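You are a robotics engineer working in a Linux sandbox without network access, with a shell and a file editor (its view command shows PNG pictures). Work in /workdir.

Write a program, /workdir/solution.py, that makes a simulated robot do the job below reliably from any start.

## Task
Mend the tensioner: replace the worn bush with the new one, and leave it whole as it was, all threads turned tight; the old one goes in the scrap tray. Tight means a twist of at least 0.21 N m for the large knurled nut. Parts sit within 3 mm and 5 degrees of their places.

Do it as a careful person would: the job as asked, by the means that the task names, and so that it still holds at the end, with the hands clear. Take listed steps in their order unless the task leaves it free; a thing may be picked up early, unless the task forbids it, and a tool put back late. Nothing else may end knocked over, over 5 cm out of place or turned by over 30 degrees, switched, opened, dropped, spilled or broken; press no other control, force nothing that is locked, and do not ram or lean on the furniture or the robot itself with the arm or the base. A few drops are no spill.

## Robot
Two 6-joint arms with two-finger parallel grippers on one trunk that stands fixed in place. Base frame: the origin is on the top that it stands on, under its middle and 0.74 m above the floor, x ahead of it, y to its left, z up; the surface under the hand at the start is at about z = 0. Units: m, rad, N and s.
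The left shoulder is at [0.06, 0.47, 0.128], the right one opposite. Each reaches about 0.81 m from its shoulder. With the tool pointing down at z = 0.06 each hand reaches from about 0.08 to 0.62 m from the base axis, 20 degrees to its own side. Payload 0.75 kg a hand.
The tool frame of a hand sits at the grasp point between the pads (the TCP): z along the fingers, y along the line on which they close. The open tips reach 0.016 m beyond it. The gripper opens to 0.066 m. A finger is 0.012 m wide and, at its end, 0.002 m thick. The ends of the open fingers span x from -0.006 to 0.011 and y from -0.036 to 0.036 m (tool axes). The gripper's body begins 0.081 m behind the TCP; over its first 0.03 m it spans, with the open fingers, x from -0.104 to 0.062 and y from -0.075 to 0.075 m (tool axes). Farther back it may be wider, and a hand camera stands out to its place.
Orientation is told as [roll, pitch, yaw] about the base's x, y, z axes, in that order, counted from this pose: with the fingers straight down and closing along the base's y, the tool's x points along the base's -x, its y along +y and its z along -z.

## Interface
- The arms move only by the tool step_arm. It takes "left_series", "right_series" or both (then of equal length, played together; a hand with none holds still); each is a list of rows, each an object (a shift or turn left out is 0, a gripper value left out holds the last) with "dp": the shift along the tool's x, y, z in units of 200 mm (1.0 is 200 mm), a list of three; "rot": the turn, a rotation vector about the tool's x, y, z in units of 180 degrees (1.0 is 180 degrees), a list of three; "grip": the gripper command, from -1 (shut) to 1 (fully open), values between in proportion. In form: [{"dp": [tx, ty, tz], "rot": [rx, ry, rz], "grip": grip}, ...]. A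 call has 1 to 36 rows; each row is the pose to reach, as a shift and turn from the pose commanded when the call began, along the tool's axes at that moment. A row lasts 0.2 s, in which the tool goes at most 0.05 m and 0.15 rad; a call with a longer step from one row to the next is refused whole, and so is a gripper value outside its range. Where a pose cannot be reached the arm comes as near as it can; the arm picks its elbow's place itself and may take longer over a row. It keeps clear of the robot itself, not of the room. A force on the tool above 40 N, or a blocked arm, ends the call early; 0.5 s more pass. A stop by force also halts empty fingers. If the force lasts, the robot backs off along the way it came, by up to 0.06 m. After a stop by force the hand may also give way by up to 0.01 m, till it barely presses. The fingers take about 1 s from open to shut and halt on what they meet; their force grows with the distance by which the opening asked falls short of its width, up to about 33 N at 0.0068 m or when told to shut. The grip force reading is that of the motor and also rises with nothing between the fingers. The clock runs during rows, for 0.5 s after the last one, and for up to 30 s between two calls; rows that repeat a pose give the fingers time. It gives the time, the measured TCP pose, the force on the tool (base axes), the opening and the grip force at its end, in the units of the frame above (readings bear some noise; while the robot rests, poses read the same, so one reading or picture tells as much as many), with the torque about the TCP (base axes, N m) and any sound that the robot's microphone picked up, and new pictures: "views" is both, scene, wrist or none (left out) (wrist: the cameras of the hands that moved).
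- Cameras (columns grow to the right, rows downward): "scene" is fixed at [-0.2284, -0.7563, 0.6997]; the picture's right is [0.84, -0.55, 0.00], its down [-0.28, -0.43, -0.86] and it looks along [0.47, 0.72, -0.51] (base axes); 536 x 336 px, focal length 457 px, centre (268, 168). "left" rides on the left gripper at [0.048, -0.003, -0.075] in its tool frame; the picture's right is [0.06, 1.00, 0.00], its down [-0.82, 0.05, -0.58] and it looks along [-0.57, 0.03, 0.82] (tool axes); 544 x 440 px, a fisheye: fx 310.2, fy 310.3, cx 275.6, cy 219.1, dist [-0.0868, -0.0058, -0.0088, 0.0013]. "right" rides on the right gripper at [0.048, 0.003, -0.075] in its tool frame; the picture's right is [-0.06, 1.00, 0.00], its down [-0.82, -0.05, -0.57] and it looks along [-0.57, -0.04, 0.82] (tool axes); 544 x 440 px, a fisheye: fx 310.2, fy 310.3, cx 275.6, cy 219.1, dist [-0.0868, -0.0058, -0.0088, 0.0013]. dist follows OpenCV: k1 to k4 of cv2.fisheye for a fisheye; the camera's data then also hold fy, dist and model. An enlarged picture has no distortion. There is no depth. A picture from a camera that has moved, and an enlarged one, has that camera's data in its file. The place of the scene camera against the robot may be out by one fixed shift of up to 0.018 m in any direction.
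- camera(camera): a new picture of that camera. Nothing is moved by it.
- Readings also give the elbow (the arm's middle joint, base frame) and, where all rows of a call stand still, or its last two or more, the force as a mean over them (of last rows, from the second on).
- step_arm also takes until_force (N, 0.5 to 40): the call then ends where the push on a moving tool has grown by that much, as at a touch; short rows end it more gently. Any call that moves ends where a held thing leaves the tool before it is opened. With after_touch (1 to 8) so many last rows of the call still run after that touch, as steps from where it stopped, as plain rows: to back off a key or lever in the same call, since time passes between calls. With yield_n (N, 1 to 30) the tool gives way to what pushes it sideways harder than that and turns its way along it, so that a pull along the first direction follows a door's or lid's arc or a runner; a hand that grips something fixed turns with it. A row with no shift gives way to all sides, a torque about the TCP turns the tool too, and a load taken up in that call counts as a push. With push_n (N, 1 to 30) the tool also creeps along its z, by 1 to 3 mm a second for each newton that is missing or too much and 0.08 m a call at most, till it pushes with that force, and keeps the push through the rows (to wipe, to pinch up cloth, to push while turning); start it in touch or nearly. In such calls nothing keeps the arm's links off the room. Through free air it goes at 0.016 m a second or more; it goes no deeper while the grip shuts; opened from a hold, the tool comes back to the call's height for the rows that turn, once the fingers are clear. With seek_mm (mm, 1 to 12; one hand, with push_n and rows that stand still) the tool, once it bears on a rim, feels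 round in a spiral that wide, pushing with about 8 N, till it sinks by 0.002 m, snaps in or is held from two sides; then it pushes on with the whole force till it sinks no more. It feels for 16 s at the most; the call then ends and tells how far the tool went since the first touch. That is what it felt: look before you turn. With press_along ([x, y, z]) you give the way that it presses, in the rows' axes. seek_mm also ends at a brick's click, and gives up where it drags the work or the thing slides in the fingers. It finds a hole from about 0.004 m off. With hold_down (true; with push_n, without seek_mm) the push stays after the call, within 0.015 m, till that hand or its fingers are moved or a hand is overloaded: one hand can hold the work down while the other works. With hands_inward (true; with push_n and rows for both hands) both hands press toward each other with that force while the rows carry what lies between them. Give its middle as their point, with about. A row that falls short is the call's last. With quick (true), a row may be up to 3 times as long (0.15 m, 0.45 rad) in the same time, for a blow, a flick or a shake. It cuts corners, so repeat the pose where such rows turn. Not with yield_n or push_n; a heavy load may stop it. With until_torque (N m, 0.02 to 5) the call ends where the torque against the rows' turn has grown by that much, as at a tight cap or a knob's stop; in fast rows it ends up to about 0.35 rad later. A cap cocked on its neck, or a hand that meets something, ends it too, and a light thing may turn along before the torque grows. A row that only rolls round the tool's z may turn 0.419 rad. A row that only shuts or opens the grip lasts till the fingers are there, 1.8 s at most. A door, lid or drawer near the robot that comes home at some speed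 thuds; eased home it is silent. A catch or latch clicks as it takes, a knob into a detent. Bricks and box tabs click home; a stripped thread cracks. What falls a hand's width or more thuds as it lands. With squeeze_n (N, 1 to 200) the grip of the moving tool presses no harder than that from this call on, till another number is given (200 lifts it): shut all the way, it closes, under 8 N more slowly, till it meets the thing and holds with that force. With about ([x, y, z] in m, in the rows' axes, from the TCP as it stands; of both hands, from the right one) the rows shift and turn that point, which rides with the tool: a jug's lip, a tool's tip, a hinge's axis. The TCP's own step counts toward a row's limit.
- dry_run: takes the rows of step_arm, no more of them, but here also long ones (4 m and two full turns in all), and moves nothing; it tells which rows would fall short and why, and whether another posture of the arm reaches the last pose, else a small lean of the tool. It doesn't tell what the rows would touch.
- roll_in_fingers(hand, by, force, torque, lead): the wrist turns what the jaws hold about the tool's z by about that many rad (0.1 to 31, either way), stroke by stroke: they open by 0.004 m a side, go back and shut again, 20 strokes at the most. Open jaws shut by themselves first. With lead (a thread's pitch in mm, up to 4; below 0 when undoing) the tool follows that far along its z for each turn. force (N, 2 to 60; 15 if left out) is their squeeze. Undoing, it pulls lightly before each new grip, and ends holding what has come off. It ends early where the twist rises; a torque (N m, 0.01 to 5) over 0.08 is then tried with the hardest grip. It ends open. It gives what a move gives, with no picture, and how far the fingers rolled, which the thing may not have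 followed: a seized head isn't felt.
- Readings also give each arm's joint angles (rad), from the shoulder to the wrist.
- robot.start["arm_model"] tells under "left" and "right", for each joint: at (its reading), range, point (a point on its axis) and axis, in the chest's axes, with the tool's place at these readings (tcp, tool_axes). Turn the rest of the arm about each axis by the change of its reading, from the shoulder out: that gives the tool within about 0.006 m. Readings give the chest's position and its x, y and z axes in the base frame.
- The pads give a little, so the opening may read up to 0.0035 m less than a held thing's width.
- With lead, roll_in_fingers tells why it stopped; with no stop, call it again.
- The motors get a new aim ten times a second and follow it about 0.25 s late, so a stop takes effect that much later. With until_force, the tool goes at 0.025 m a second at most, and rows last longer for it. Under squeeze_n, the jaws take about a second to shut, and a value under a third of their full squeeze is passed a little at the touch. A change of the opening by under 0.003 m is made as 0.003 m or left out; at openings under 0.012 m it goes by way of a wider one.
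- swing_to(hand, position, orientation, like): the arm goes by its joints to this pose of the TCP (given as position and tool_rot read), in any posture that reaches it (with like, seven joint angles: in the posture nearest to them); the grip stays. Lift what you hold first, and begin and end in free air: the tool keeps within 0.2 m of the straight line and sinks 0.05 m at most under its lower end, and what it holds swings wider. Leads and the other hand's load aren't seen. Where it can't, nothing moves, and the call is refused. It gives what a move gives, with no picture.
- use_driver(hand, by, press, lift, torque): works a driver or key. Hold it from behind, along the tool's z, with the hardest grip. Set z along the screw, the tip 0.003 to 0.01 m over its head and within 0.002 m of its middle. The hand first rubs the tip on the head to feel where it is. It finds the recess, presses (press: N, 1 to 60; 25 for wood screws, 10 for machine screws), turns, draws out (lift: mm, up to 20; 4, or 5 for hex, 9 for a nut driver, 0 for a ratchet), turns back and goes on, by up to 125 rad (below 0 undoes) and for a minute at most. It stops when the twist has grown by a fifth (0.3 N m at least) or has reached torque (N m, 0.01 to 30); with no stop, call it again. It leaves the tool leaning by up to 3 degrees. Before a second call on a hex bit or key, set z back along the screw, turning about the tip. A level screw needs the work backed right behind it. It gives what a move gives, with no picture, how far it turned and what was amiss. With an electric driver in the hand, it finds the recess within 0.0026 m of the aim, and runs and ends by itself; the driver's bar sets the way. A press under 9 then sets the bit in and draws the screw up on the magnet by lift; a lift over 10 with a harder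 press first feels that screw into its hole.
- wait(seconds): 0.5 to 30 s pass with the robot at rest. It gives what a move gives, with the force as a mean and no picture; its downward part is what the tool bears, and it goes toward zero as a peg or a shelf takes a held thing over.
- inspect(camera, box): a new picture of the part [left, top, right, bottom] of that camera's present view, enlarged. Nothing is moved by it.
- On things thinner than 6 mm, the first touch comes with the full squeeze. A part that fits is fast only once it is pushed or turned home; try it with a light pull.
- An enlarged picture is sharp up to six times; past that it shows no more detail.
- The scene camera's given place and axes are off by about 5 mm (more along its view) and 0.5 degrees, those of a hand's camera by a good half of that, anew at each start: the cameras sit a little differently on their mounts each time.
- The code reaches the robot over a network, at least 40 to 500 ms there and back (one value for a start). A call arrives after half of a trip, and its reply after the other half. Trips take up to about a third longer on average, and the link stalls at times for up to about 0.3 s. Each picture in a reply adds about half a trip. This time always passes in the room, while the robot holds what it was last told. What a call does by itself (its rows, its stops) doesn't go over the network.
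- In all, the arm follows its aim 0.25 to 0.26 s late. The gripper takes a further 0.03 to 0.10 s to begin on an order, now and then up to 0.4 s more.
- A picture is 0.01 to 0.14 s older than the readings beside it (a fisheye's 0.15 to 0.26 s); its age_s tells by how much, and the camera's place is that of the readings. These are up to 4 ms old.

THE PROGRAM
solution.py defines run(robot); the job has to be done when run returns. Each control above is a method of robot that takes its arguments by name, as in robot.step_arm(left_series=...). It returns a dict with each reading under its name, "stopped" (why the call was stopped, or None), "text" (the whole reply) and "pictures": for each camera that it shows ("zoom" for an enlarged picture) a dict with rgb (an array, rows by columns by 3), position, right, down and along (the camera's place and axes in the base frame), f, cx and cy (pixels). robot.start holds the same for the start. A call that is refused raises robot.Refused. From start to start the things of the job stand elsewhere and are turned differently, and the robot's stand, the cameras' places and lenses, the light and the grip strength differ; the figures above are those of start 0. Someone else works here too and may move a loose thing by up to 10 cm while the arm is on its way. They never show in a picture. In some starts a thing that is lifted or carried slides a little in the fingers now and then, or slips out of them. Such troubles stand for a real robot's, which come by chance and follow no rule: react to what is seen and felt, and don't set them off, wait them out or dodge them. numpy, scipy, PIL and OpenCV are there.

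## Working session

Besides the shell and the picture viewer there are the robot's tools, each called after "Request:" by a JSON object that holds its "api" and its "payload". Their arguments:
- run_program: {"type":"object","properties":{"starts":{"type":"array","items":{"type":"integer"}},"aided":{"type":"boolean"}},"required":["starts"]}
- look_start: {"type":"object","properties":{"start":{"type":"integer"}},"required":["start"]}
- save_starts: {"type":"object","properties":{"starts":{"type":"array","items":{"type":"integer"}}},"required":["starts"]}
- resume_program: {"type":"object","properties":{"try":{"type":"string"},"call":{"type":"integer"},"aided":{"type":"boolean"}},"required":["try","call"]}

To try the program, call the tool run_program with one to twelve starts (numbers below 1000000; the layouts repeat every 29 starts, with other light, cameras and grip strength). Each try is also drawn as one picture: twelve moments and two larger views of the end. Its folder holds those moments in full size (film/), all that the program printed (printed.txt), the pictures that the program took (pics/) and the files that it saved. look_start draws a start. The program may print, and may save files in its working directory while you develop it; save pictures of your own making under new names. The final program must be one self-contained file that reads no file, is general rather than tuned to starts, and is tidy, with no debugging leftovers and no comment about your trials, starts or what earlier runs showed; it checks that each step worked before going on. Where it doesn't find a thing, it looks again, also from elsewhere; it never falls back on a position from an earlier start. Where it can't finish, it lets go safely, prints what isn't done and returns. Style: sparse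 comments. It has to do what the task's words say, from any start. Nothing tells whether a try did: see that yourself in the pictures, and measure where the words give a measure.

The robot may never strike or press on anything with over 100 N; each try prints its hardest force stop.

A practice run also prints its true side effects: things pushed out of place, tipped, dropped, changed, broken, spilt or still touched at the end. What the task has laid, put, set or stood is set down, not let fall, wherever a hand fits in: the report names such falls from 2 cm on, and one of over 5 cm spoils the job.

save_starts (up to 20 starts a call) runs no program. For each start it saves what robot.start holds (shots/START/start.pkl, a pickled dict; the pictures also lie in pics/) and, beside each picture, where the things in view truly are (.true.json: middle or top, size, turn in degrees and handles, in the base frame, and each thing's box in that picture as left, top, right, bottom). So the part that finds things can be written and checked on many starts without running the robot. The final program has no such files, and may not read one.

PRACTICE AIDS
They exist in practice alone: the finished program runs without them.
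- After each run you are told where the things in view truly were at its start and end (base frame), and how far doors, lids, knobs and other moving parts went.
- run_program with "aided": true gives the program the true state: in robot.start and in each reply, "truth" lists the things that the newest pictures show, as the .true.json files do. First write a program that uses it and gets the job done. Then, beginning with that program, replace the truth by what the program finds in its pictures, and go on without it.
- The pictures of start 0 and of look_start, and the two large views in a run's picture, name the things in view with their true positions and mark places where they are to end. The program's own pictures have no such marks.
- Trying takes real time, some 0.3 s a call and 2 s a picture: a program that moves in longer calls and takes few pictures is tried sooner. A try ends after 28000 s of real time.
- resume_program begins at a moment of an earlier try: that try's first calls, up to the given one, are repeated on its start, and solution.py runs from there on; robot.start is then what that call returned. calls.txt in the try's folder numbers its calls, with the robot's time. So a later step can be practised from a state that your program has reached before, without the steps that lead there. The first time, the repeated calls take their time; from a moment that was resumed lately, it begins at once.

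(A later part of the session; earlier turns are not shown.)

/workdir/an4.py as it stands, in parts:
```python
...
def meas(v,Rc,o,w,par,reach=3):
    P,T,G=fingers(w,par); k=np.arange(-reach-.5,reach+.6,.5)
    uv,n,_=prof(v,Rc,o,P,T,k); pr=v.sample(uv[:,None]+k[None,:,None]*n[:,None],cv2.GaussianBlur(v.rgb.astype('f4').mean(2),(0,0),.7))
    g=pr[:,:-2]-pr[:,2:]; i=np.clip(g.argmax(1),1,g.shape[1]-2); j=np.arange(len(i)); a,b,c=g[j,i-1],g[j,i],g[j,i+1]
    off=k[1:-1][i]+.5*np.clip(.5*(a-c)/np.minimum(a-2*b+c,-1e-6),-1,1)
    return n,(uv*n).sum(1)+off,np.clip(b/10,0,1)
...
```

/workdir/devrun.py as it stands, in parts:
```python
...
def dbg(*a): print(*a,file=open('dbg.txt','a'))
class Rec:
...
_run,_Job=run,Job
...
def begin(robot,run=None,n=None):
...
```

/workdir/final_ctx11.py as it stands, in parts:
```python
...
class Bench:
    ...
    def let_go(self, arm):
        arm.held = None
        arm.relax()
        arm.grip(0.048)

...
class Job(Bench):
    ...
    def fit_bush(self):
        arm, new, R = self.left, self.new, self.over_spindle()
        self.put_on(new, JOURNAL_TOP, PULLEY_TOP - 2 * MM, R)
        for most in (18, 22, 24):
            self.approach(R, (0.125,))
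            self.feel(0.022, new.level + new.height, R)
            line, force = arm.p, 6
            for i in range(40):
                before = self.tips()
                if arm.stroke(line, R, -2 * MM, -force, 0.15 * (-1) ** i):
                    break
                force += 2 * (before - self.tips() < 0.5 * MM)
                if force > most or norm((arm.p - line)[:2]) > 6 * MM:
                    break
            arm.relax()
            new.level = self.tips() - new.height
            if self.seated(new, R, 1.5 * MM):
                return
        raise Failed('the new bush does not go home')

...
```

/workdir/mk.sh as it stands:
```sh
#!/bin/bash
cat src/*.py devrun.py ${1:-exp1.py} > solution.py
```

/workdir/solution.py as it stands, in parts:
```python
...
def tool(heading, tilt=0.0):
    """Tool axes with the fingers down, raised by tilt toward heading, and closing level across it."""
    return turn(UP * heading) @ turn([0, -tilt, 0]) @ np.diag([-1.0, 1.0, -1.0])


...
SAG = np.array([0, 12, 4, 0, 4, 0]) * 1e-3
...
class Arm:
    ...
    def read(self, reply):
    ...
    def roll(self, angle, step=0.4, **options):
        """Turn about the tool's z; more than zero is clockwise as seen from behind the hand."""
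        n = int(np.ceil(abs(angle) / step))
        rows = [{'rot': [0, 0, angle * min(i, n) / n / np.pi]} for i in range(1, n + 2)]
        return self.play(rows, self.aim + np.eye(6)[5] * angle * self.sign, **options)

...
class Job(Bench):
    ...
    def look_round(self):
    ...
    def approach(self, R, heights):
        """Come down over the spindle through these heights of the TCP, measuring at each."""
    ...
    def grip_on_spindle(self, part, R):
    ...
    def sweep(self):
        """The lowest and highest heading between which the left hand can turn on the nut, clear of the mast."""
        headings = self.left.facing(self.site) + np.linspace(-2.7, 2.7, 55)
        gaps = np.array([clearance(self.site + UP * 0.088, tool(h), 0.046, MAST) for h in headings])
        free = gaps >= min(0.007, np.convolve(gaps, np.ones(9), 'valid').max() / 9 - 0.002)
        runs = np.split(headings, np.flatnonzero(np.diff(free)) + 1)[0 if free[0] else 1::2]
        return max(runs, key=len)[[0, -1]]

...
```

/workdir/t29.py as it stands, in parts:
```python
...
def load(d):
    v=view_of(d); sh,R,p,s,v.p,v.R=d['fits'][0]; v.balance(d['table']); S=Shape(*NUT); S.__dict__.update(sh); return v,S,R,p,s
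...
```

```bash
cd /workdir && cat devrun.py; ls exp*
```

```text
import pickle,time
np.set_printoptions(precision=2,suppress=True,linewidth=200)
def dbg(*a): print(*a,file=open('dbg.txt','a'))
class Rec:
    def __init__(s,robot,base=None):
        s.r=robot; s.start=dict(base or {},**robot.start); s.Refused=robot.Refused
        if base: s.start['pictures']=base['pictures']
        s.log=[('start',{},s.start)]; s.last=dict(s.start); s.n=0; s.states={}; s.job=None; s.views=[]; s.base=base or s.start
    def __getattr__(s,n):
        if n.startswith('__'): raise AttributeError(n)
        def f(**k):
            r=getattr(s.r,n)(**k); s.log.append((n,k,{a:b for a,b in r.items() if a!='pictures'})); s.last.update(r); s.n+=1
            if n in('camera','inspect'): s.pic=list(r['pictures'].values())[0]
            if r.get('stopped'): dbg('STOP',s.n,r['stopped'])
            if 'out of reach' in r['text']: dbg('REACH',s.n,r['text'].split('out of reach')[1].split('\n')[0][35:140])
            return r
        return f
    def save(s):
        dbg('SAVE',s.n)
        pickle.dump(s.log,open('log.pkl','wb')); pickle.dump(s.views,open('views.pkl','wb')); pickle.dump(s.states,open('states.pkl','wb')); pickle.dump(s.base,open('base.pkl','wb'))
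_look=Arm.look
def look(A,*a,**k):
    v=_look(A,*a,**k); rb=A.robot
    rb.views.append(dict(n=rb.n,side=A.side,pic=rb.pic,lean=A.lean,R=A.R,p=A.p,q=A.q,camera=A.camera,width=A.width,truth=rb.last.get('truth'),held=getattr(A.held,'name',None),t=rb.last.get('time_s')))
    return v
Arm.look=look
def tr(rb,*names): return [(t['name'][-6:],t['centre'],t['yaw'],t['tilt']) for t in rb.last.get('truth',[]) if 'centre' in t and any(n in t['name'] for n in names)]
def st(A):
    r=A.robot.last
    return '%s #%d t%.0f p%s w%.1f F%s T%s'%(A.side[0],A.robot.n,r['time_s'],np.round(A.p*1e3,1),A.width*1e3,np.array(r[A.side+'_wrist_force']),A.torque)
def trace(cls,name,after):
    f=getattr(cls,name)
    def g(s,*a,**k):
        r=f(s,*a,**k); after(s,r,*a,**k); return r
    setattr(cls,name,g)
def deg(R): return np.degrees(turn_of(R))
_ft,_fp=fit_tensioner,fit_part
def fit_tensioner(v,n,R0,p0):
    R,p,s=_ft(v,n,R0,p0); dbg('   T v%d'%(len(RB.views)-1),len(n.pieces)-7,'%.2f'%s,'d',(p+R[:,2]*.06-p0-UP*.06)*1e3,deg(R@R0.T)); RB.views[-1].setdefault('fits',[]).append((n.__dict__,R,p,s,v.p,v.R)); return R,p,s
def fit_part(v,sh,R0,p0,sp):
    R,p,s=_fp(v,sh,R0,p0,sp); s>0.3 and dbg('   P v%d %.2f'%(len(RB.views)-1,s),'d',R0.T@(p-p0)*1e3,deg(R0.T@R)); RB.views[-1].setdefault('fits',[]).append((sh.__dict__,R,p,s,v.p,v.R)); return R,p,s
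trace(Arm,'goto',lambda A,r,p,*a,**k: (r and norm(A.p-p)<2e-3) or dbg(' goto',r,(A.p-p)*1e3,st(A)))
trace(Arm,'stroke',lambda A,r,line,R,step,force=0,twist=0: dbg('    s%.0f f%.0f'%(step*1e3,force),(A.p-line)*1e3,'foot%.1f'%((A.p+A.R@A.held.foot-RB.job.site)[2]*1e3) if A.held else '',np.array(A.robot.last[A.side+'_wrist_force']),A.torque[2]))
trace(Arm,'roll',lambda A,r,a,*b,**k: dbg(' roll%.2f'%a,r,st(A),'lag%.0f'%((A.aim-A.q)[5]*1e3)))
trace(Bench,'close_on',lambda J,r,A,part,*a: dbg(' close',part.name,r,st(A)))
trace(Bench,'sight_held',lambda J,r,A: dbg('  held',A.held.foot*1e3,deg(A.held.axes@np.diag([-1.,1,-1])),tr(A.robot,A.held.name)))
trace(Bench,'set_down',lambda J,r,A,spot,R,so=0: dbg(' set',spot,st(A)))
trace(Bench,'survey',lambda J,r: dbg(' survey',J.site*1e3,J.right.shift*1e3,[deg(A.lean) for A in J.arms],J.new.place,J.tray[0],'%.0f'%np.degrees(J.tray[1])))
trace(Bench,'sight',lambda J,r,A,P,g,doubtful=0: dbg('  sight v%d'%(len(RB.views)-1),P.name,r,g*1e3,(P.place-g)*1e3 if r else '','slant %.0f yaw %.0f'%(np.degrees(P.slant),np.degrees(P.yaw)) if P.fell else '','%.2f'%max(f[3] for f in RB.views[-1]['fits'])))
trace(Bench,'find',lambda J,r,P: dbg('## found',P.name,P.place*1e3,np.degrees(P.slant),'askew'*P.askew))
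trace(Bench,'dislodge',lambda J,r,A,P: dbg('## dislodged',P.name,P.place*1e3,np.degrees(P.slant),'askew'*P.askew))
trace(Bench,'stand_up',lambda J,r,A,P: dbg('## stand_up',P.name,P.place*1e3,np.degrees(P.slant),'%.0f'%np.degrees(P.yaw)))
trace(Bench,'hints',lambda J,r,v,P,*a: dbg('  hints v%d'%(len(RB.views)-1),[('%.2f'%s,np.round(p[:2]*1e3)) for s,p in r]))
trace(Bench,'pick',lambda J,r,A,P,*a,**k: r or dbg('## no pick',P.name))
trace(Bench,'park',lambda J,r,A,*a,**k: k.get('to_tip') and dbg(' parked to tip'))
trace(Job,'gauge',lambda J,r,P,R: dbg(' gauge',P.name,'%.1f'%(P.level*1e3)))
trace(Job,'feel',lambda J,r,w,h,R: dbg('  feel %.0f -> %.1f'%(h*1e3,r*1e3)))
trace(Job,'tighten',lambda J,r: dbg('## twist %.2f'%r))
trace(Bench,'sight_tray',lambda J,r,*a: dbg('  tray',r,J.tray and J.tray[0]*1e3))
trace(Job,'sweep',lambda J,r: dbg('  sweep %.1f'%(r[1]-r[0])))
_Fi=Failed.__init__
def _fi(s,m): _Fi(s,m); dbg('## FAILED',RB.n,m)
Failed.__init__=_fi
_see=Job.see_through
def see(J,step):
    RB.states[RB.n]=dump(J); dbg('=====',step.__name__,'call',RB.n,'t',RB.last['time_s']); return _see(J,step)
Job.see_through=see
_ch=Job.clear_hands
def ch(J): RB.states[RB.n]=dump(J); _ch(J)
Job.clear_hands=ch
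_run,_Job=run,Job
trace(Job,'lane',lambda J,r,but=None: but or dbg(' lane %.0f bend %.0f gap %.0f'%(np.degrees(r[0][0]-J.right.facing(J.site)),np.degrees(r[0][1]),r[1]*1e3)))
trace(Job,'beside',lambda J,r: dbg(' beside %.0f'%np.degrees(wrap(bearing(r[:,1])-np.pi/2-J.holder[0][0]))))
def dump(J):
    name=lambda x: J.parts.index(x) if x is not None else None
    return pickle.dumps(dict(arms=[{k:v for k,v in A.__dict__.items() if k in('aim','trust','lean','table','shift')}|{'held':name(A.held)} for A in J.arms],
      parts=[{k:v for k,v in P.__dict__.items() if k in('place','axes','foot','tilt','level','yaw','fell','slant','askew','shunned')} for P in J.parts],stack=[name(p) for p in J.stack],
      rest={k:v for k,v in J.__dict__.items() if k in('tray','bare','site','yaw','clutter','holder')},stray=name(J.stray)))
def begin(robot,run=None,n=None):
    global RB
    if not run: RB=Rec(robot); RB.job=_Job(RB); return RB.job
    base=pickle.load(open('/workdir/runs/%s/base.pkl'%run,'rb')); RB=Rec(robot,base); now=RB.start; RB.start=base; J=RB.job=_Job(RB)
    S=pickle.loads(pickle.load(open('/workdir/runs/%s/states.pkl'%run,'rb'))[n])
    for A,d in zip(J.arms,S['arms']): A.__dict__.update(d); A.held=None if d['held'] is None else J.parts[d['held']]; A.read(now)
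    for P,d in zip(J.parts,S['parts']): P.__dict__.update(d); P.lay(P.slant)
    J.stack=[J.parts[i] for i in S['stack']]; J.__dict__.update(S['rest']); J.stray=None if S.get('stray') is None else J.parts[S['stray']]
    return J
def steps(J,*names):
    for n in names:
        if J.see_through(getattr(J,n)): break
    RB.states[RB.n]=dump(J); dbg('===== end call',RB.n,'t',RB.last['time_s'])
def _exc(name):
    f=getattr(_Job,name)
    def g(*a,**k):
        try: return f(*a,**k)
        except Failed: raise
        except Exception: dbg('## EXC',traceback.format_exc()[-600:]); raise
    g.__name__=name; setattr(_Job,name,g)
import traceback
for _n in 'look_round take_off_nut take_off_collar take_out_bush scrap_bush fit_bush fit_collar fit_nut clear_hands trace survey'.split(): _exc(_n)
exp.py
exp1.py
exp_drop.py
exp_fail.py
exp_full.py
exp_rec.py
exp_res.py
explib.py
--
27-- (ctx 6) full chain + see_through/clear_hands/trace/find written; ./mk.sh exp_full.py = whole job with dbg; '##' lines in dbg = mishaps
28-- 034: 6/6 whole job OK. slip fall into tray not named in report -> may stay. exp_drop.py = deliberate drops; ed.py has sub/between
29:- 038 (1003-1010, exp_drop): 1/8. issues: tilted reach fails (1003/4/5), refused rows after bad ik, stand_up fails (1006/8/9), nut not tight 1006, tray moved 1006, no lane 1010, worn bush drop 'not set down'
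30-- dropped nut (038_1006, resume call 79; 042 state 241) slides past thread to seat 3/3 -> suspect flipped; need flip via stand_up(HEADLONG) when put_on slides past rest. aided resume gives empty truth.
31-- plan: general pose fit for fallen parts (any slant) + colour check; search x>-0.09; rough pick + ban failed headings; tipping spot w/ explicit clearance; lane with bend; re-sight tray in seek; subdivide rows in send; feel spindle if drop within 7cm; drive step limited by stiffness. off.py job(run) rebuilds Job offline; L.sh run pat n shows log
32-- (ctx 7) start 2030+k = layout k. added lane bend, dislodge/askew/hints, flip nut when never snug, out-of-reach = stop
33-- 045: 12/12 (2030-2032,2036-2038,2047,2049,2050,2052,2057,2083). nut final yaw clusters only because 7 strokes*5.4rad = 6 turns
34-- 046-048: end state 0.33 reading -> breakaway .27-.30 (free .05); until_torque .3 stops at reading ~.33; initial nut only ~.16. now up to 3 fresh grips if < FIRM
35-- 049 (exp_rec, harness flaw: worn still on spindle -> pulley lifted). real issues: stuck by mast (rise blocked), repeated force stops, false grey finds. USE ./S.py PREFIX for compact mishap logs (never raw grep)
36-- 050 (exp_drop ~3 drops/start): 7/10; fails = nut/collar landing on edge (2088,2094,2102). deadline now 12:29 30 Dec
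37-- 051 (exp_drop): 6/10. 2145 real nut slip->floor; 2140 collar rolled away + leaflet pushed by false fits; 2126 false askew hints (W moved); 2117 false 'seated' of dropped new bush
--
42-ctx10: run 060 12/12 (src_ctx10). Then added roll search, settle check, 'empty' colour. Used starts up to 3042
43-run 061 11/12 (3028: shiny collar fit score too low) -> face test + rival check + touch z. Next batch 3043-3054
44:run 063 11/12 (3047: nut slipped, rolled to floor; search took leaflet corner for nut on edge) -> tightening bears_out. Used starts to 3054
45-mark_plate, ground>0.33, spindle mask added; run 064 = exp_drop on 3055-3064
```

Request:
{"api": "save_starts", "payload": {"starts": [4000,4002,4004,4006,4009,4011]}}

```text
shots/4000: start.pkl, pics/000_scene.true.json, pics/000_right.true.json, pics/000_left.true.json
shots/4002: start.pkl, pics/000_scene.true.json, pics/000_right.true.json, pics/000_left.true.json
shots/4004: start.pkl, pics/000_scene.true.json, pics/000_right.true.json, pics/000_left.true.json
shots/4006: start.pkl, pics/000_scene.true.json, pics/000_right.true.json, pics/000_left.true.json
shots/4009: start.pkl, pics/000_scene.true.json, pics/000_right.true.json, pics/000_left.true.json
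shots/4011: start.pkl, pics/000_scene.true.json, pics/000_right.true.json, pics/000_left.true.json
```

```bash
cd /workdir; python3 - <<'E'
import glob,json,os,re,numpy as np
for d in sorted(glob.glob('runs/065_*')):
    out=[]
    for f in sorted(glob.glob(d+'/pics/*.json')):
        b=os.path.basename(f)[:-5]; n,k=b.split('_')
        if int(n)==0: continue
        j=json.load(open(f)); z=j['position'][2]
        out.append((int(n),k[0],z))
    print(d[-4:],' '.join('%s%d%s'%(k,z*100,'@%d'%n if z>.26 else '') for n,k,z in out))
E
grep -l "undo\|roll(-0.0" exp*.py; ls runs | grep -E "^04[678]"
```

```text
4000 l37@6 z37@7 r37@12 l37@13 r37@15 l21 l18 z19 l20 z20 z13 l21 l17 z19 l20 z20 z13 r28@154 r7 r5 r6 l22 l18 l16 z21 l22 z22 z16 z21 z16 z13 z13 r22 r22 z22 r21 z21 z21 z16 z13 z13 l22 l19 l29@348 z29@349 r19 r15 r20 z14 z21 z15 z11 z11 r20 z20 z14 z22 z16 z12 z12 z10 z20 z15 z12 z12 r20 z20 z14 z21 z16 z13 z13 l22 l19 l22 l20 l29@581 z29@582 z21 z15 z11 l22 l20 l29@644 z29@645 l19 l15 l20 z14 z22 l22 z22 z15 z12 z12 z9 z21 l21 z21 z16 z13 z13 z22 l22 l21 z18 l18 l20 z21 z13 z10 z11 z19 l19 z18 l18 z22 z14 z11 z11 z19 l19 z18 l18 l19 l18
4001 l37@6 z37@7 r37@12 l37@13 r37@15 l21 l18 z19 l19 z19 z13 l20 l16 z19 l19 z19 z13 r29@158 z29@159 z21 l21 z21 z16 z13 z13 l22 z22 z16 r28@199 r8 r6 r5 l21 l17 l15 z21 l22 z22 z15 z20 r20 z20 z16 r16 z16 z21 z16 z13 z13 r21 r21 z21 r21 z21 z21 z16 z13 z13 z21 l21 l20 z17 l17 z17 l17 l19 z21 z14 z10 z11 z19 l19 z18 l18 z21 z14 z11 z11 z19 l19 z18 l18 l19 l18
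4002 l36@6 z37@7 r37@12 l37@13 r37@15 l21 l18 z19 l19 z19 z13 l20 l17 z19 l19 z19 z13 r29@152 z29@153 r8 r5 r4 l22 l18 l16 z22 l21 z21 z15 z21 z16 z13 z12 r22 r22 z22 r21 z21 z21 z16 z13 z13 z22 l22 l20 z17 l17 l19 z21 z13 z10 z11 z19 l19 z18 l18 z17 l17 z21 z13 z10 z11 z19 l19 z18 l18 l20 l18
4003 l37@6 z37@7 r37@12 l37@13 r37@15 l21 l18 z19 l19 z19 z13 l21 l17 z19 l19 z19 z14 r29@157 z29@158 r8 r5 r5 l22 l18 l16 z22 l21 z21 z15 z21 z16 z13 r13 z13 z13 r29@261 z29@262 z21 z16 z13 z13 r22 r22 z22 r21 z21 z21 z16 z13 z13 z22 l22 l21 z18 l18 l20 z21 z14 z11 z11 z20 l20 z18 l18 z21 z14 z11 z11 z19 l19 z18 l18 l20 l18
4004 l37@6 z37@7 r37@12 l37@13 r37@15 l21 l18 z20 l20 z20 z14 l21 l17 z19 l19 z19 z13 r29@150 z29@151 r9 r5 r5 l22 l19 l16 z22 l22 z22 z16 z21 z16 z13 z13 r22 r22 z22 r22 z22 z21 z16 z13 z13 z22 l22 l21 z18 l18 l20 z21 z14 z11 z11 z19 l19 z18 l18 z22 z14 z11 z11 z20 l20 z19 l19 l20 l19
4005 l37@6 r37@10 r37@14 z37@15 l37@17 r37@19 l22 l18 z19 l19 z19 z13 l21 l17 z20 l19 z19 z13 r28@167 z28@168 r8 r6 r5 l22 l18 l15 z21 l21 z21 z16 z21 r21 z21 z16 z13 r29@273 z29@274 z21 z16 z13 z13 r21 r21 z21 r21 z21 z20 z15 z12 z12 r20 z20 z14 z21 l21 z21 z16 z13 z13 z22 l22 l20 z18 l18 l20 z21 z13 z11 z11 z19 l19 z18 l18 z21 z14 z11 z11 z20 l20 z18 l18 l20 l18
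4006 l37@6 z37@7 r37@11 l37@12 r37@15 l22 l18 z19 l19 z19 z13 l21 l17 z19 l19 z19 z13 r29@154 z20 z16 z12 z12 l21 z21 z15 z21 z16 z13 z13 l21 z21 z16 r29@225 z28@226 r7 r6 r5 l22 l18 l15 z21 l22 z22 z16 z21 z16 z13 z13 r22 r21 z21 r21 z21 z21 z16 z13 z13 z22 l22 l21 z18 l18 l20 z21 z13 z11 z11 z20 l20 z18 l18 z21 z14 z11 z11 z20 l20 z18 l18 l19 l18
4007 l37@6 z37@7 r37@12 l37@13 r37@15 l21 l18 z20 l19 z19 z13 l21 l17 z19 l19 z19 z13 r29@161 z29@162 r8 r5 r6 l22 l18 l16 z22 l22 z22 z16 z20 r20 z20 z16 z13 z13 r22 r22 z22 r21 z21 z20 z15 z12 z12 r20 z20 z14 z21 l21 z21 z16 z13 z13 z22 l22 l21 z18 l18 l20 z22 z14 z11 z11 z20 l20 z18 l18 z18 l18 z22 z14 z11 z11 z20 l20 z18 l18 l20 l19
4008 l36@6 z36@7 r37@12 l37@13 r37@15 l22 l18 z19 l19 z19 z13 l20 l17 z19 l19 z19 z13 r29@159 z29@160 z20 z15 z12 z13 l22 z22 z16 z21 z16 z13 z13 l22 z22 z16 r29@231 z29@232 r8 r5 r5 l22 l18 l16 z22 l21 z21 z15 z21 z16 z13 z13 r22 r22 z22 r22 z22 z21 z16 z13 z13 z22 l22 l20 z18 l18 l20 z21 z13 z10 z11 z19 l19 z18 l18 z21 z14 z11 z11 z20 l20 z18 l18 l20 l19
4009 l37@6 z37@7 r37@12 l37@13 r37@15 l21 l18 z19 l19 z19 z13 l21 l17 z19 l19 z19 z14 r28@155 z28@156 r8 r5 r7 l21 l17 l15 z21 l22 z22 z17 z21 z16 r16 z16 z21 z16 z13 r29@269 z29@270 z21 z16 z13 z13 r22 r22 z22 r21 z21 z20 z16 z12 z12 z22 l22 l21 z18 l18 l20 z21 z14 z11 z11 z20 l20 z19 l19 z21 z14 z11 z11 l29@468 z29@469 z21 z14 z11 z11 z19 l19 z17 l17 l19 l18
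4010 l37@6 z37@7 r37@12 l37@13 r37@15 l21 l18 z19 l19 z19 z13 l21 l17 z19 l20 z20 z13 r29@152 z29@153 r8 r5 r5 l21 l18 l15 z21 l22 z22 z15 z21 z16 z12 z13 r22 r22 z22 r21 z21 z21 z16 z13 l13 z13 z21 z16 z13 z13 z22 l22 l20 z18 l18 l20 z21 z14 z11 z11 z19 l19 z18 l18 z21 z14 z11 z11 z19 l19 z18 l18 l19 l18
4011 l37@7 z37@8 r37@12 l37@13 r37@16 l21 l18 z19 l19 z19 z13 l21 l17 z19 l19 z19 z13 r28@158 z28@159 r8 r5 r5 l22 l18 l16 z22 l21 z21 z15 z21 z16 z12 z13 r22 r22 z22 r21 z21 z21 z16 z13 z13 z22 l22 l20 z18 l18 l20 z21 z14 z10 z11 z20 l20 z18 l18 z21 z14 z11 z11 z20 l20 z18 l18 l20 l18
046_start2052
047_start2052
048_start2052
```

```bash
cd /workdir && python3 - <<'E'
import glob,os,cv2,numpy as np
rows=[]
for s,n in ((4000,349),(4000,582),(4000,645),(4003,262),(4005,274),(4009,270),(4009,469)):
    F=[f for f in sorted(glob.glob('runs/065_start%d/pics/*.png'%s)) if 0<int(os.path.basename(f)[:3])<=n][-7:]
    r=[]
    for f in F:
        im=cv2.resize(cv2.imread(f),(200,180),interpolation=cv2.INTER_AREA)
        cv2.putText(im,'%d %s'%(s,os.path.basename(f)[:5]),(2,14),0,.45,(0,255,255),1); r.append(im)
    rows.append(np.hstack(r))
os.makedirs('pics',exist_ok=True); cv2.imwrite('pics/a.png',np.vstack(rows))
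E
cat > exp_meas.py <<'E'
def run(robot):
  global RB
  s=int(open('/workdir/meas.txt').read())
  base=pickle.load(open('/workdir/shots/%d/start.pkl'%s,'rb')); RB=Rec(robot,base); now=RB.start; RB.start=base; J=RB.job=_Job(RB)
  for A in J.arms: A.read(now); A.aim=A.q+SAG
  J.stack=[J.new,J.collar,J.nut]
  J.look_round()
  low,high=J.sweep(); A=J.left; R=tool((low+high)/2)
  J.approach(R,(0.15,0.112)); J.grip_on_spindle(J.nut,R)
  q0=A.q[5]; out=[]
  for i in range(30):
    A.roll(-0.02 if i<22 else -0.1,0.02); out.append('%.2f/%.2f'%(abs(A.q[5]-q0),-A.torque[2]))
  print('turned rad/twist N m:',' '.join(out))
E
./mk.sh exp_meas.py; echo 4002 > meas.txt; python3 -c "import ast;ast.parse(open('solution.py').read())"
```

```text
(no output)
```

View /workdir/pics/a.png

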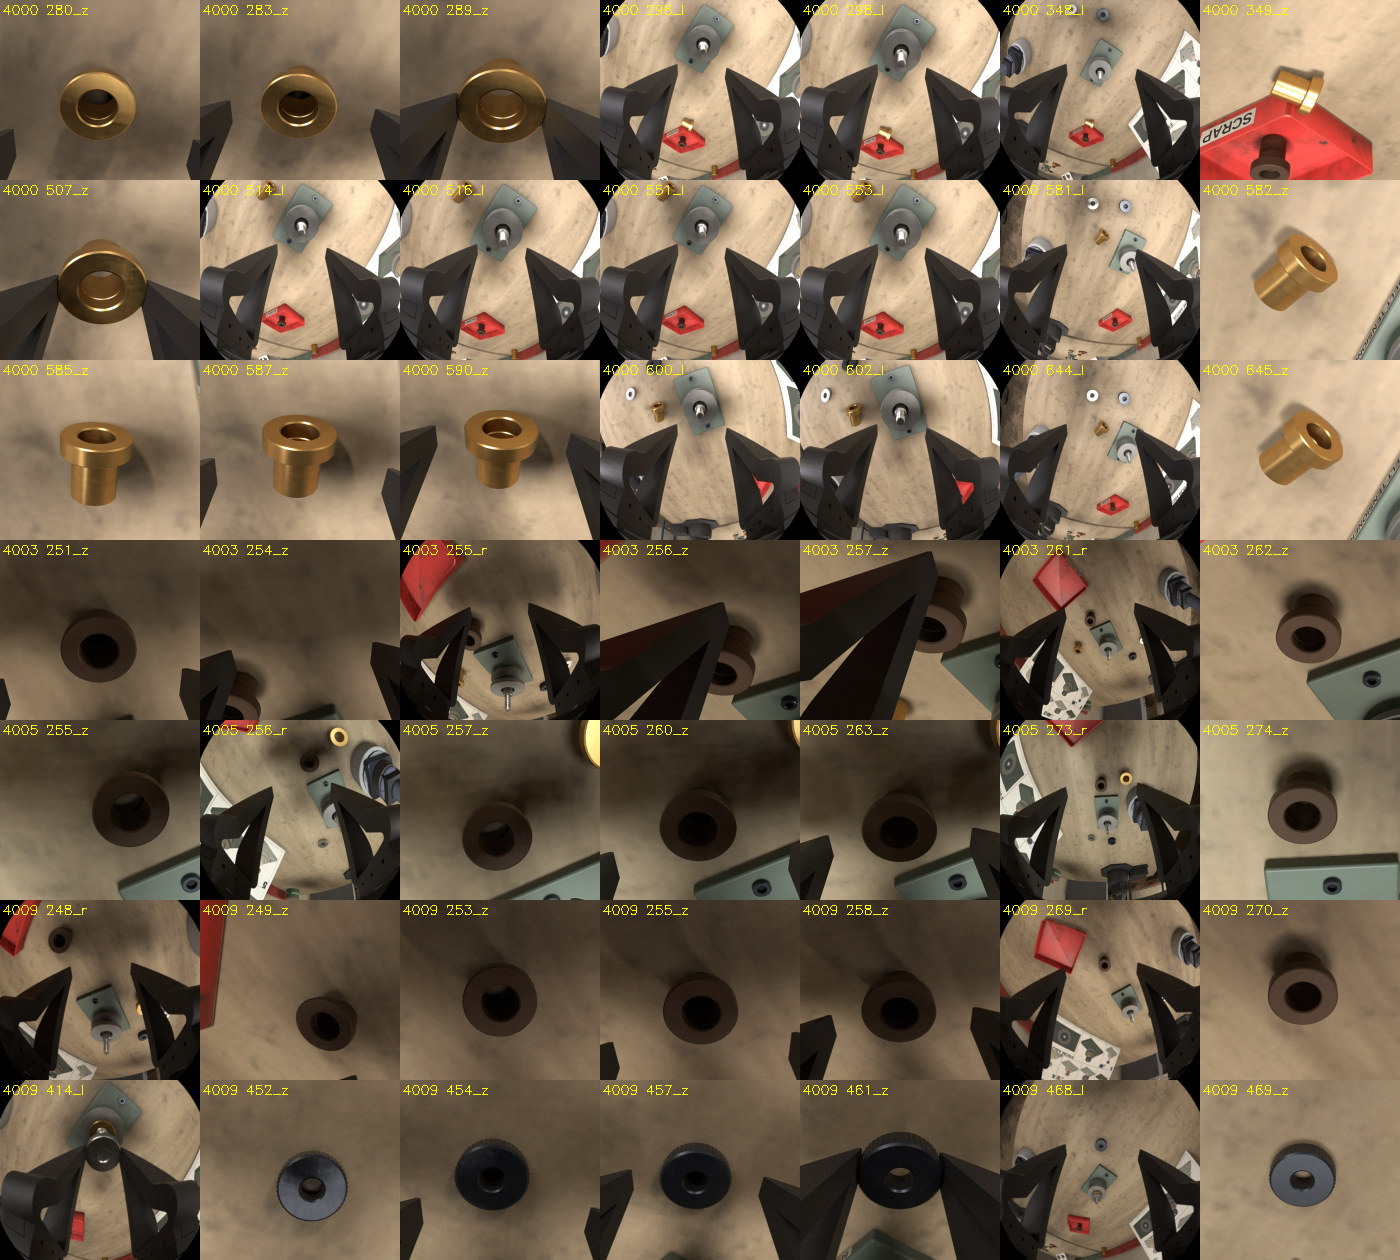

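Request:
{"api": "resume_program", "payload": {"try": "065_start4002", "call": 514}}

```text
start 4002: the program ran to its end; ended at 783 s after 51 calls; force stops 0; side effects: jockey nut is still touched; picture: runs/067_start4002/film.png
truly, at the start (base frame, m): jockey pulley middle [0.16, 0.09, 0.037], turned -90.0 degrees; new bush middle [0.075, 0.152, 0.017], turned -11.0 degrees; steel end collar middle [0.16, 0.09, 0.065], turned -90.0 degrees; large knurled nut middle [0.16, 0.09, 0.077], turned -90.0 degrees; worn bush middle [0.16, 0.09, 0.043], turned -90.0 degrees; scrap tray top [0.139, -0.085, 0.004], turned -115.0 degrees; leaflet middle [0.462, 0.148, 0.133], turned -77.0 degrees; scrap tray middle [0.139, -0.085, 0.015], turned -115.0 degrees; axle grease tin middle [0.55, 0.56, 0.035], turned -5.0 degrees
truly, at the end (base frame, m): jockey pulley middle [0.16, 0.09, 0.037], turned -96.0 degrees; new bush middle [0.16, 0.09, 0.043], turned 0.0 degrees; steel end collar middle [0.16, 0.09, 0.065], turned -93.0 degrees; large knurled nut middle [0.16, 0.09, 0.077], turned -28.0 degrees; worn bush middle [0.143, -0.085, 0.021], turned 22.0 degrees; scrap tray top [0.139, -0.085, 0.004], turned -115.0 degrees; scrap tray middle [0.139, -0.085, 0.015], turned -115.0 degrees; leaflet middle [0.462, 0.148, 0.133], turned -77.0 degrees; bronze billet middle [0.56, -0.41, 0.031], turned -90.0 degrees
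turned rad/twist N m: 0.00/0.09 0.02/0.22 0.03/0.15 0.07/-0.01 0.09/-0.01 0.11/0.02 0.13/0.02 0.15/-0.01 0.18/0.01 0.20/0.03 0.21/0.04 0.22/0.06 0.25/0.03 0.27/-0.00 0.29/-0.01 0.31/0.05 0.32/0.08 0.36/0.01 0.38/-0.01 0.39/0.07 0.41/0.05 0.43/0.05 0.54/-0.02 0.63/0.07 0.73/0.03 0.83/0.09 0.93/0.09 1.03/-0.01 1.13/-0.00 1.23/0.01
```

```bash
cd /workdir && python3 - <<'E'
s=open('exp_meas.py').read()
s=s.replace("for i in range(30):","for i in range(40):").replace("-0.02 if i<22 else -0.1","-0.003 if i<30 else -0.03").replace("'%.2f/%.2f'","'%.3f/%.2f'")
open('exp_meas.py','w').write(s)
E
./mk.sh exp_meas.py
```

```text
(no output)
```

Request:
{"api": "resume_program", "payload": {"try": "065_start4002", "call": 514}}

```text
start 4002: the program ran to its end; ended at 787 s after 60 calls; force stops 0; side effects: jockey nut is still touched; picture: runs/068_start4002/film.png
truly, at the start (base frame, m): jockey pulley middle [0.16, 0.09, 0.037], turned -90.0 degrees; new bush middle [0.075, 0.152, 0.017], turned -11.0 degrees; steel end collar middle [0.16, 0.09, 0.065], turned -90.0 degrees; large knurled nut middle [0.16, 0.09, 0.077], turned -90.0 degrees; worn bush middle [0.16, 0.09, 0.043], turned -90.0 degrees; scrap tray top [0.139, -0.085, 0.004], turned -115.0 degrees; leaflet middle [0.462, 0.148, 0.133], turned -77.0 degrees; scrap tray middle [0.139, -0.085, 0.015], turned -115.0 degrees; axle grease tin middle [0.55, 0.56, 0.035], turned -5.0 degrees
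truly, at the end (base frame, m): jockey pulley middle [0.16, 0.09, 0.037], turned -96.0 degrees; new bush middle [0.16, 0.09, 0.043], turned 0.0 degrees; steel end collar middle [0.16, 0.09, 0.065], turned -92.0 degrees; large knurled nut middle [0.16, 0.09, 0.077], turned -77.0 degrees; worn bush middle [0.143, -0.085, 0.021], turned 22.0 degrees; scrap tray top [0.139, -0.085, 0.004], turned -115.0 degrees; scrap tray middle [0.139, -0.085, 0.015], turned -115.0 degrees; leaflet middle [0.462, 0.148, 0.133], turned -77.0 degrees; bronze billet middle [0.56, -0.41, 0.031], turned -90.0 degrees
turned rad/twist N m: 0.000/0.02 0.000/0.10 0.000/0.12 0.000/0.11 0.000/0.19 0.000/0.20 0.000/0.19 0.001/0.20 0.001/0.25 0.003/0.23 0.004/0.25 0.006/0.25 0.007/0.22 0.016/0.29 0.018/0.23 0.020/0.26 0.024/0.22 0.028/0.23 0.029/0.22 0.037/0.20 0.038/0.18 0.053/0.11 0.054/0.14 0.054/0.12 0.062/0.07 0.063/0.09 0.073/0.06 0.074/0.11 0.074/0.11 0.074/0.08 0.106/0.07 0.136/0.09 0.167/0.09 0.197/0.11 0.230/0.07 0.261/0.09 0.291/0.05 0.322/0.04 0.350/0.04 0.384/0.09
```

```bash
cd /workdir && cat > exp_meas.py <<'E'
def run(robot):
  global RB
  s=int(open('/workdir/meas.txt').read())
  base=pickle.load(open('/workdir/shots/%d/start.pkl'%s,'rb')); RB=Rec(robot,base); now=RB.start; RB.start=base; J=RB.job=_Job(RB)
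  for A in J.arms: A.read(now); A.aim=A.q+SAG
  J.stack=[J.new,J.collar,J.nut]
  J.look_round()
  low,high=J.sweep(); A=J.left; R=tool((low+high)/2)
  J.approach(R,(0.15,0.112)); J.grip_on_spindle(J.nut,R)
  def go(step,n,stop=9):
    q0=A.q[5]; out=[]
    for i in range(n):
      A.roll(step,0.02); out.append('%.0f/%.0f/%.0f'%(abs(A.q[5]-q0)*1e3,abs(A.aim[5]-A.q[5])*1e3,np.sign(step)*A.torque[2]*100))
      t=RB.last['text']
      if 'sound' in t or 'crack' in t or 'heard' in t: out.append(t[-150:])
      if A.torque[2]>stop: break
    print('mrad/lag/cNm:',' '.join(out))
  go(0.008,45,0.75)
  J.let_go(A); J.grip_on_spindle(J.nut,R)
  go(-0.008,45)
E
./mk.sh exp_meas.py
```

```text
(no output)
```

Request:
{"api": "resume_program", "payload": {"try": "065_start4002", "call": 514}}

```text
start 4002: the program ran to its end; ended at 840 s after 116 calls; force stops 0; side effects: jockey nut is still touched; picture: runs/069_start4002/film.png
truly, at the start (base frame, m): jockey pulley middle [0.16, 0.09, 0.037], turned -90.0 degrees; new bush middle [0.075, 0.152, 0.017], turned -11.0 degrees; steel end collar middle [0.16, 0.09, 0.065], turned -90.0 degrees; large knurled nut middle [0.16, 0.09, 0.077], turned -90.0 degrees; worn bush middle [0.16, 0.09, 0.043], turned -90.0 degrees; scrap tray top [0.139, -0.085, 0.004], turned -115.0 degrees; leaflet middle [0.462, 0.148, 0.133], turned -77.0 degrees; scrap tray middle [0.139, -0.085, 0.015], turned -115.0 degrees; axle grease tin middle [0.55, 0.56, 0.035], turned -5.0 degrees
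truly, at the end (base frame, m): jockey pulley middle [0.16, 0.09, 0.037], turned -96.0 degrees; new bush middle [0.16, 0.09, 0.043], turned 0.0 degrees; steel end collar middle [0.16, 0.09, 0.065], turned -94.0 degrees; large knurled nut middle [0.16, 0.09, 0.077], turned -91.0 degrees; worn bush middle [0.143, -0.085, 0.021], turned 22.0 degrees; scrap tray top [0.139, -0.085, 0.004], turned -115.0 degrees; scrap tray middle [0.139, -0.085, 0.015], turned -115.0 degrees; leaflet middle [0.462, 0.148, 0.133], turned -77.0 degrees; bronze billet middle [0.56, -0.41, 0.031], turned -90.0 degrees
mrad/lag/cNm: 0/9/0 0/17/12 1/24/15 3/30/13 7/34/26 12/37/32 14/43/34 17/48/40 42/31/29 45/36/25 58/32/25 66/31/32 71/34/36 77/37/34 82/39/34 92/37/38 96/41/36 108/37/31 111/42/33 120/41/37 124/45/38 136/41/35 143/42/33 152/41/35 162/39/40 169/40/38 178/39/38 186/39/35 192/41/39 195/46/38 206/43/39 209/48/39 214/51/38 232/41/37 235/46/38 239/50/39 246/51/45 270/36/34 272/41/29 288/34/36 289/40/35 300/37/32 303/42/34 312/41/37 324/37/25
mrad/lag/cNm: 0/10/8 2/16/14 4/22/18 9/25/26 19/23/26 23/27/29 32/26/31 35/31/28 44/30/31 51/31/30 56/34/29 61/37/35 66/40/34 78/36/36 89/33/31 91/39/31 107/31/35 110/36/30 117/37/31 124/38/34 136/34/33 140/38/29 150/36/39 152/42/35 162/40/31 164/46/42 173/45/42 187/39/38 188/46/33 210/32/31 222/28/35 236/22/26 260/6/8 265/9/5 267/15/12 286/4/1 299/1/1 302/4/12 314/0/4 325/3/2 325/5/1 337/1/2 347/1/1 347/7/3 351/11/8
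```

```bash
cd /workdir && python3 -c "
import json
for t in json.load(open('shots/4002/pics/000_left.true.json')): print(t)
" | cut -c1-330 | head -8; python3 - <<'E'
import glob,re,pickle,numpy as np
# tighten readings in recent dev runs
for d in sorted(glob.glob('/workdir/runs/06[034]_*')):
    L=open(d+'/dbg.txt').read().split('===== fit_nut')[-1].splitlines()
    o=[]
    for l in L:
        m=re.match(r' roll0\.04 .*T\[(.*)\] lag(-?\d+)',l)
        if m: o.append('%.0f/%d'%(float(m[1].split()[2])*100,abs(int(m[2]))))
        if l.startswith('## twist'): o.append('|')
    print(d[-4:],' '.join(o))
E
```

```text
time_s
things
3021 33/40 33/46 39/46 40/45 |
3022 0/2 3/4 11/14 22/26 27/30 42/39 41/43 |
3023 24/33 34/46 42/46 42/45 |
3024 37/42 42/50 |
3025 24/37 36/39 30/34 28/32 33/35 36/44 41/49 37/40 |
3026 26/37 28/34 35/40 38/47 40/47 |
3027 22/28 26/38 30/38 34/41 36/43 41/44 35/46 41/46 |
3028 35/34 35/38 31/36 33/35 36/38 44/46 41/46 |
3029 31/38 35/41 28/37 34/43 24/32 36/39 32/45 37/43 45/47 |
3030 10/16 17/26 30/33 29/35 33/41 34/47 36/40 32/36 30/36 33/39 38/47 40/48 |
3031 26/36 29/41 32/41 36/46 34/42 37/44 28/35 33/42 36/43 40/47 |
3032 27/31 35/43 37/47 40/46 |
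3043 19/26 27/37 36/44 41/45 43/49 |
3044 32/35 33/42 41/45 29/37 37/42 |
3045 10/15 22/29 34/37 27/32 25/32 25/32 33/39 33/39 30/37 40/42 31/41 28/39 35/40 39/43 |
3046 26/38 34/41 27/36 28/34 28/32 31/37 32/42 33/46 34/44 29/41 29/42 30/43 40/51 53/57 |
3047 
3048 24/40 37/43 30/44 20/34 24/36 27/36 33/34 32/41 33/42 27/42 29/31 38/51 |
3049 24/22 29/33 32/34 35/30 34/37 41/42 34/34 37/35 |
3050 27/37 34/43 34/48 41/56 40/49 |
3051 27/30 44/48 44/55 |
3052 30/31 30/38 38/43 38/47 |
3053 20/27 32/39 34/46 32/35 37/42 36/44 37/38 |
3054 28/39 32/44 37/43 37/42 |
3055 31/32 35/34 43/43 35/39 37/37 |
3056 27/33 32/47 41/54 45/48 |
3057 25/38 28/38 14/20 28/33 26/36 36/45 37/43 33/41 30/38 28/30 31/40 31/35 34/42 43/49 |
3058 28/38 36/41 36/45 41/43 36/44 30/37 26/26 27/33 35/35 34/35 32/44 31/36 32/41 36/38 | 27/34 33/41 38/38 46/45 |
3059 35/42 33/36 24/33 25/33 30/36 28/41 34/48 42/44 34/37 34/44 37/46 |
3060 23/24 25/31 31/32 32/38 28/39 31/46 36/39 33/35 32/30 35/37 39/38 40/43 |
3061 29/31 35/40 26/33 37/43 29/43 42/41 |
3062 12/21 29/35 33/38 31/41 35/44 36/48 29/44 30/39 29/41 31/42 39/41 38/47 |
3063 32/34 31/33 32/35 28/36 37/42 41/43 |
3064 19/28 27/31 27/34 35/41 35/44 32/34 39/42 37/43 |
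```

```bash
cd /workdir && python3 -c "
import json
for t in json.load(open('shots/4002/pics/000_scene.true.json'))['things']: print(t)
" | cut -c1-330 | head -8; cat exp_full.py; cat runs/048_start2052/printed.txt | head -c 1500; tail -n 25 runs/048_start2052/solution.py
```

```text
{'name': 'jockey pulley', 'centre': [0.16, 0.09, 0.037], 'size': [0.058, 0.058, 0.026], 'yaw': -90.0, 'tilt': 0, 'foot_top_z': [0.024, 0.05], 'box': [266, 202, 292, 226]}
{'name': 'new bush', 'centre': [0.075, 0.152, 0.017], 'size': [0.032, 0.032, 0.033], 'yaw': -11.0, 'tilt': 0, 'foot_top_z': [0.0, 0.033], 'box': [228, 201, 242, 218]}
{'name': 'steel end collar', 'centre': [0.16, 0.09, 0.065], 'size': [0.03, 0.03, 0.01], 'yaw': -90.0, 'tilt': 0, 'foot_top_z': [0.06, 0.07], 'box': [272, 204, 286, 210]}
{'name': 'large knurled nut', 'centre': [0.16, 0.09, 0.077], 'size': [0.032, 0.032, 0.014], 'yaw': -90.0, 'tilt': 0, 'foot_top_z': [0.07, 0.084], 'box': [271, 193, 286, 207]}
{'name': 'worn bush', 'centre': [0.16, 0.09, 0.043], 'size': [0.032, 0.032, 0.033], 'yaw': -90.0, 'tilt': 0, 'foot_top_z': [0.026, 0.059], 'box': [271, 206, 286, 214]}
{'name': 'scrap tray', 'top': [0.139, -0.085, 0.004], 'size': [0.124, 0.104], 'yaw': -115.0}
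{'name': 'leaflet', 'centre': [0.462, 0.148, 0.133], 'size': [0.42, 0.193, 0.265], 'yaw': -77.0, 'tilt': 0, 'foot_top_z': [0.0, 0.265], 'box': [305, 60, 504, 240]}
{'name': 'scrap tray', 'centre': [0.139, -0.085, 0.015], 'size': [0.13, 0.11, 0.03], 'yaw': -115.0, 'tilt': 0, 'foot_top_z': [0.0, 0.03], 'box': [265, 250, 327, 319]}
import traceback
def run(robot):
  global Job
  J=begin(robot); Job=lambda r: J
  try: _run(RB)
  except Exception as e: dbg(traceback.format_exc()); print(repr(e))
  finally: dbg('===== end',RB.n,RB.last['time_s']); RB.save()
    RB.states[RB.n]=dump(J); dbg('===== end call',RB.n,'t',RB.last['time_s'])
import traceback
Q0=[0]
def loop(J,sign,n,d=0.016):
    A=J.left; out=[]
    for i in range(n):
        A.roll(sign*d,0.02); out.append('%.0f:%.2f'%((A.q[5]-Q0[0])*1e3,A.torque[2]))
    dbg('## loop',sign,' '.join(out))
def until(J,sign,t,angle=0.34):
    A=J.left; r=A.roll(sign*angle,0.01,until_torque=t); dbg('## until',t,bool(r),'%.0f'%((A.q[5]-Q0[0])*1e3),A.torque[2])
    return r
def run(robot):
  J=begin(robot,RUN,N)
  try:
    A=J.left; R=tool(np.mean(J.sweep()))
    J.approach(R,(0.15,0.112))
    J.grip_on_spindle(J.nut,R); Q0[0]=A.q[5]
    loop(J,-1,40); return
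    for t in (0.05,0.1,0.15,0.2,0.23,0.26,0.3):
        until(J,1,t) or until(J,1,t)
        A.relax()
    loop(J,-1,36)
  except Exception as e: dbg(traceback.format_exc()); print(repr(e))
  finally: RB.save()
RUN,N='045_start2052',12
```

```bash
cd /workdir && cat > exp_meas2.py <<'E'
def run(robot):
  J=begin(robot)
  J.look_round()
  low,high=J.sweep(); A=J.left; R=tool((low+high)/2)
  J.approach(R,(0.15,0.112))
  def yaw():
    r=robot.camera(camera='left')
    return [int(t['yaw']) for t in r['truth'] if 'knurled' in t['name']] or ['?']
  def go(step,n):
    J.grip_on_spindle(J.nut,R)
    q0=A.q[5]; out=[]; y0=None
    for i in range(n):
      if i: A.roll(step,0.02)
      y=yaw()[0]
      out.append('%s%.0f:%.0f'%('' if y==y0 else '[%s] '%y,abs(A.q[5]-q0)*1e3,np.sign(step)*A.torque[2]*100)); y0=y
      t=RB.last['text']
      if 'crack' in t or 'heard' in t: out.append(t[-150:])
    dbg('## go',step,' '.join(out)); J.let_go(A)
  go(0.02,30); go(0.04,15); go(0.04,15); go(-0.015,40)
E
./mk.sh exp_meas2.py
```

```text
(no output)
```

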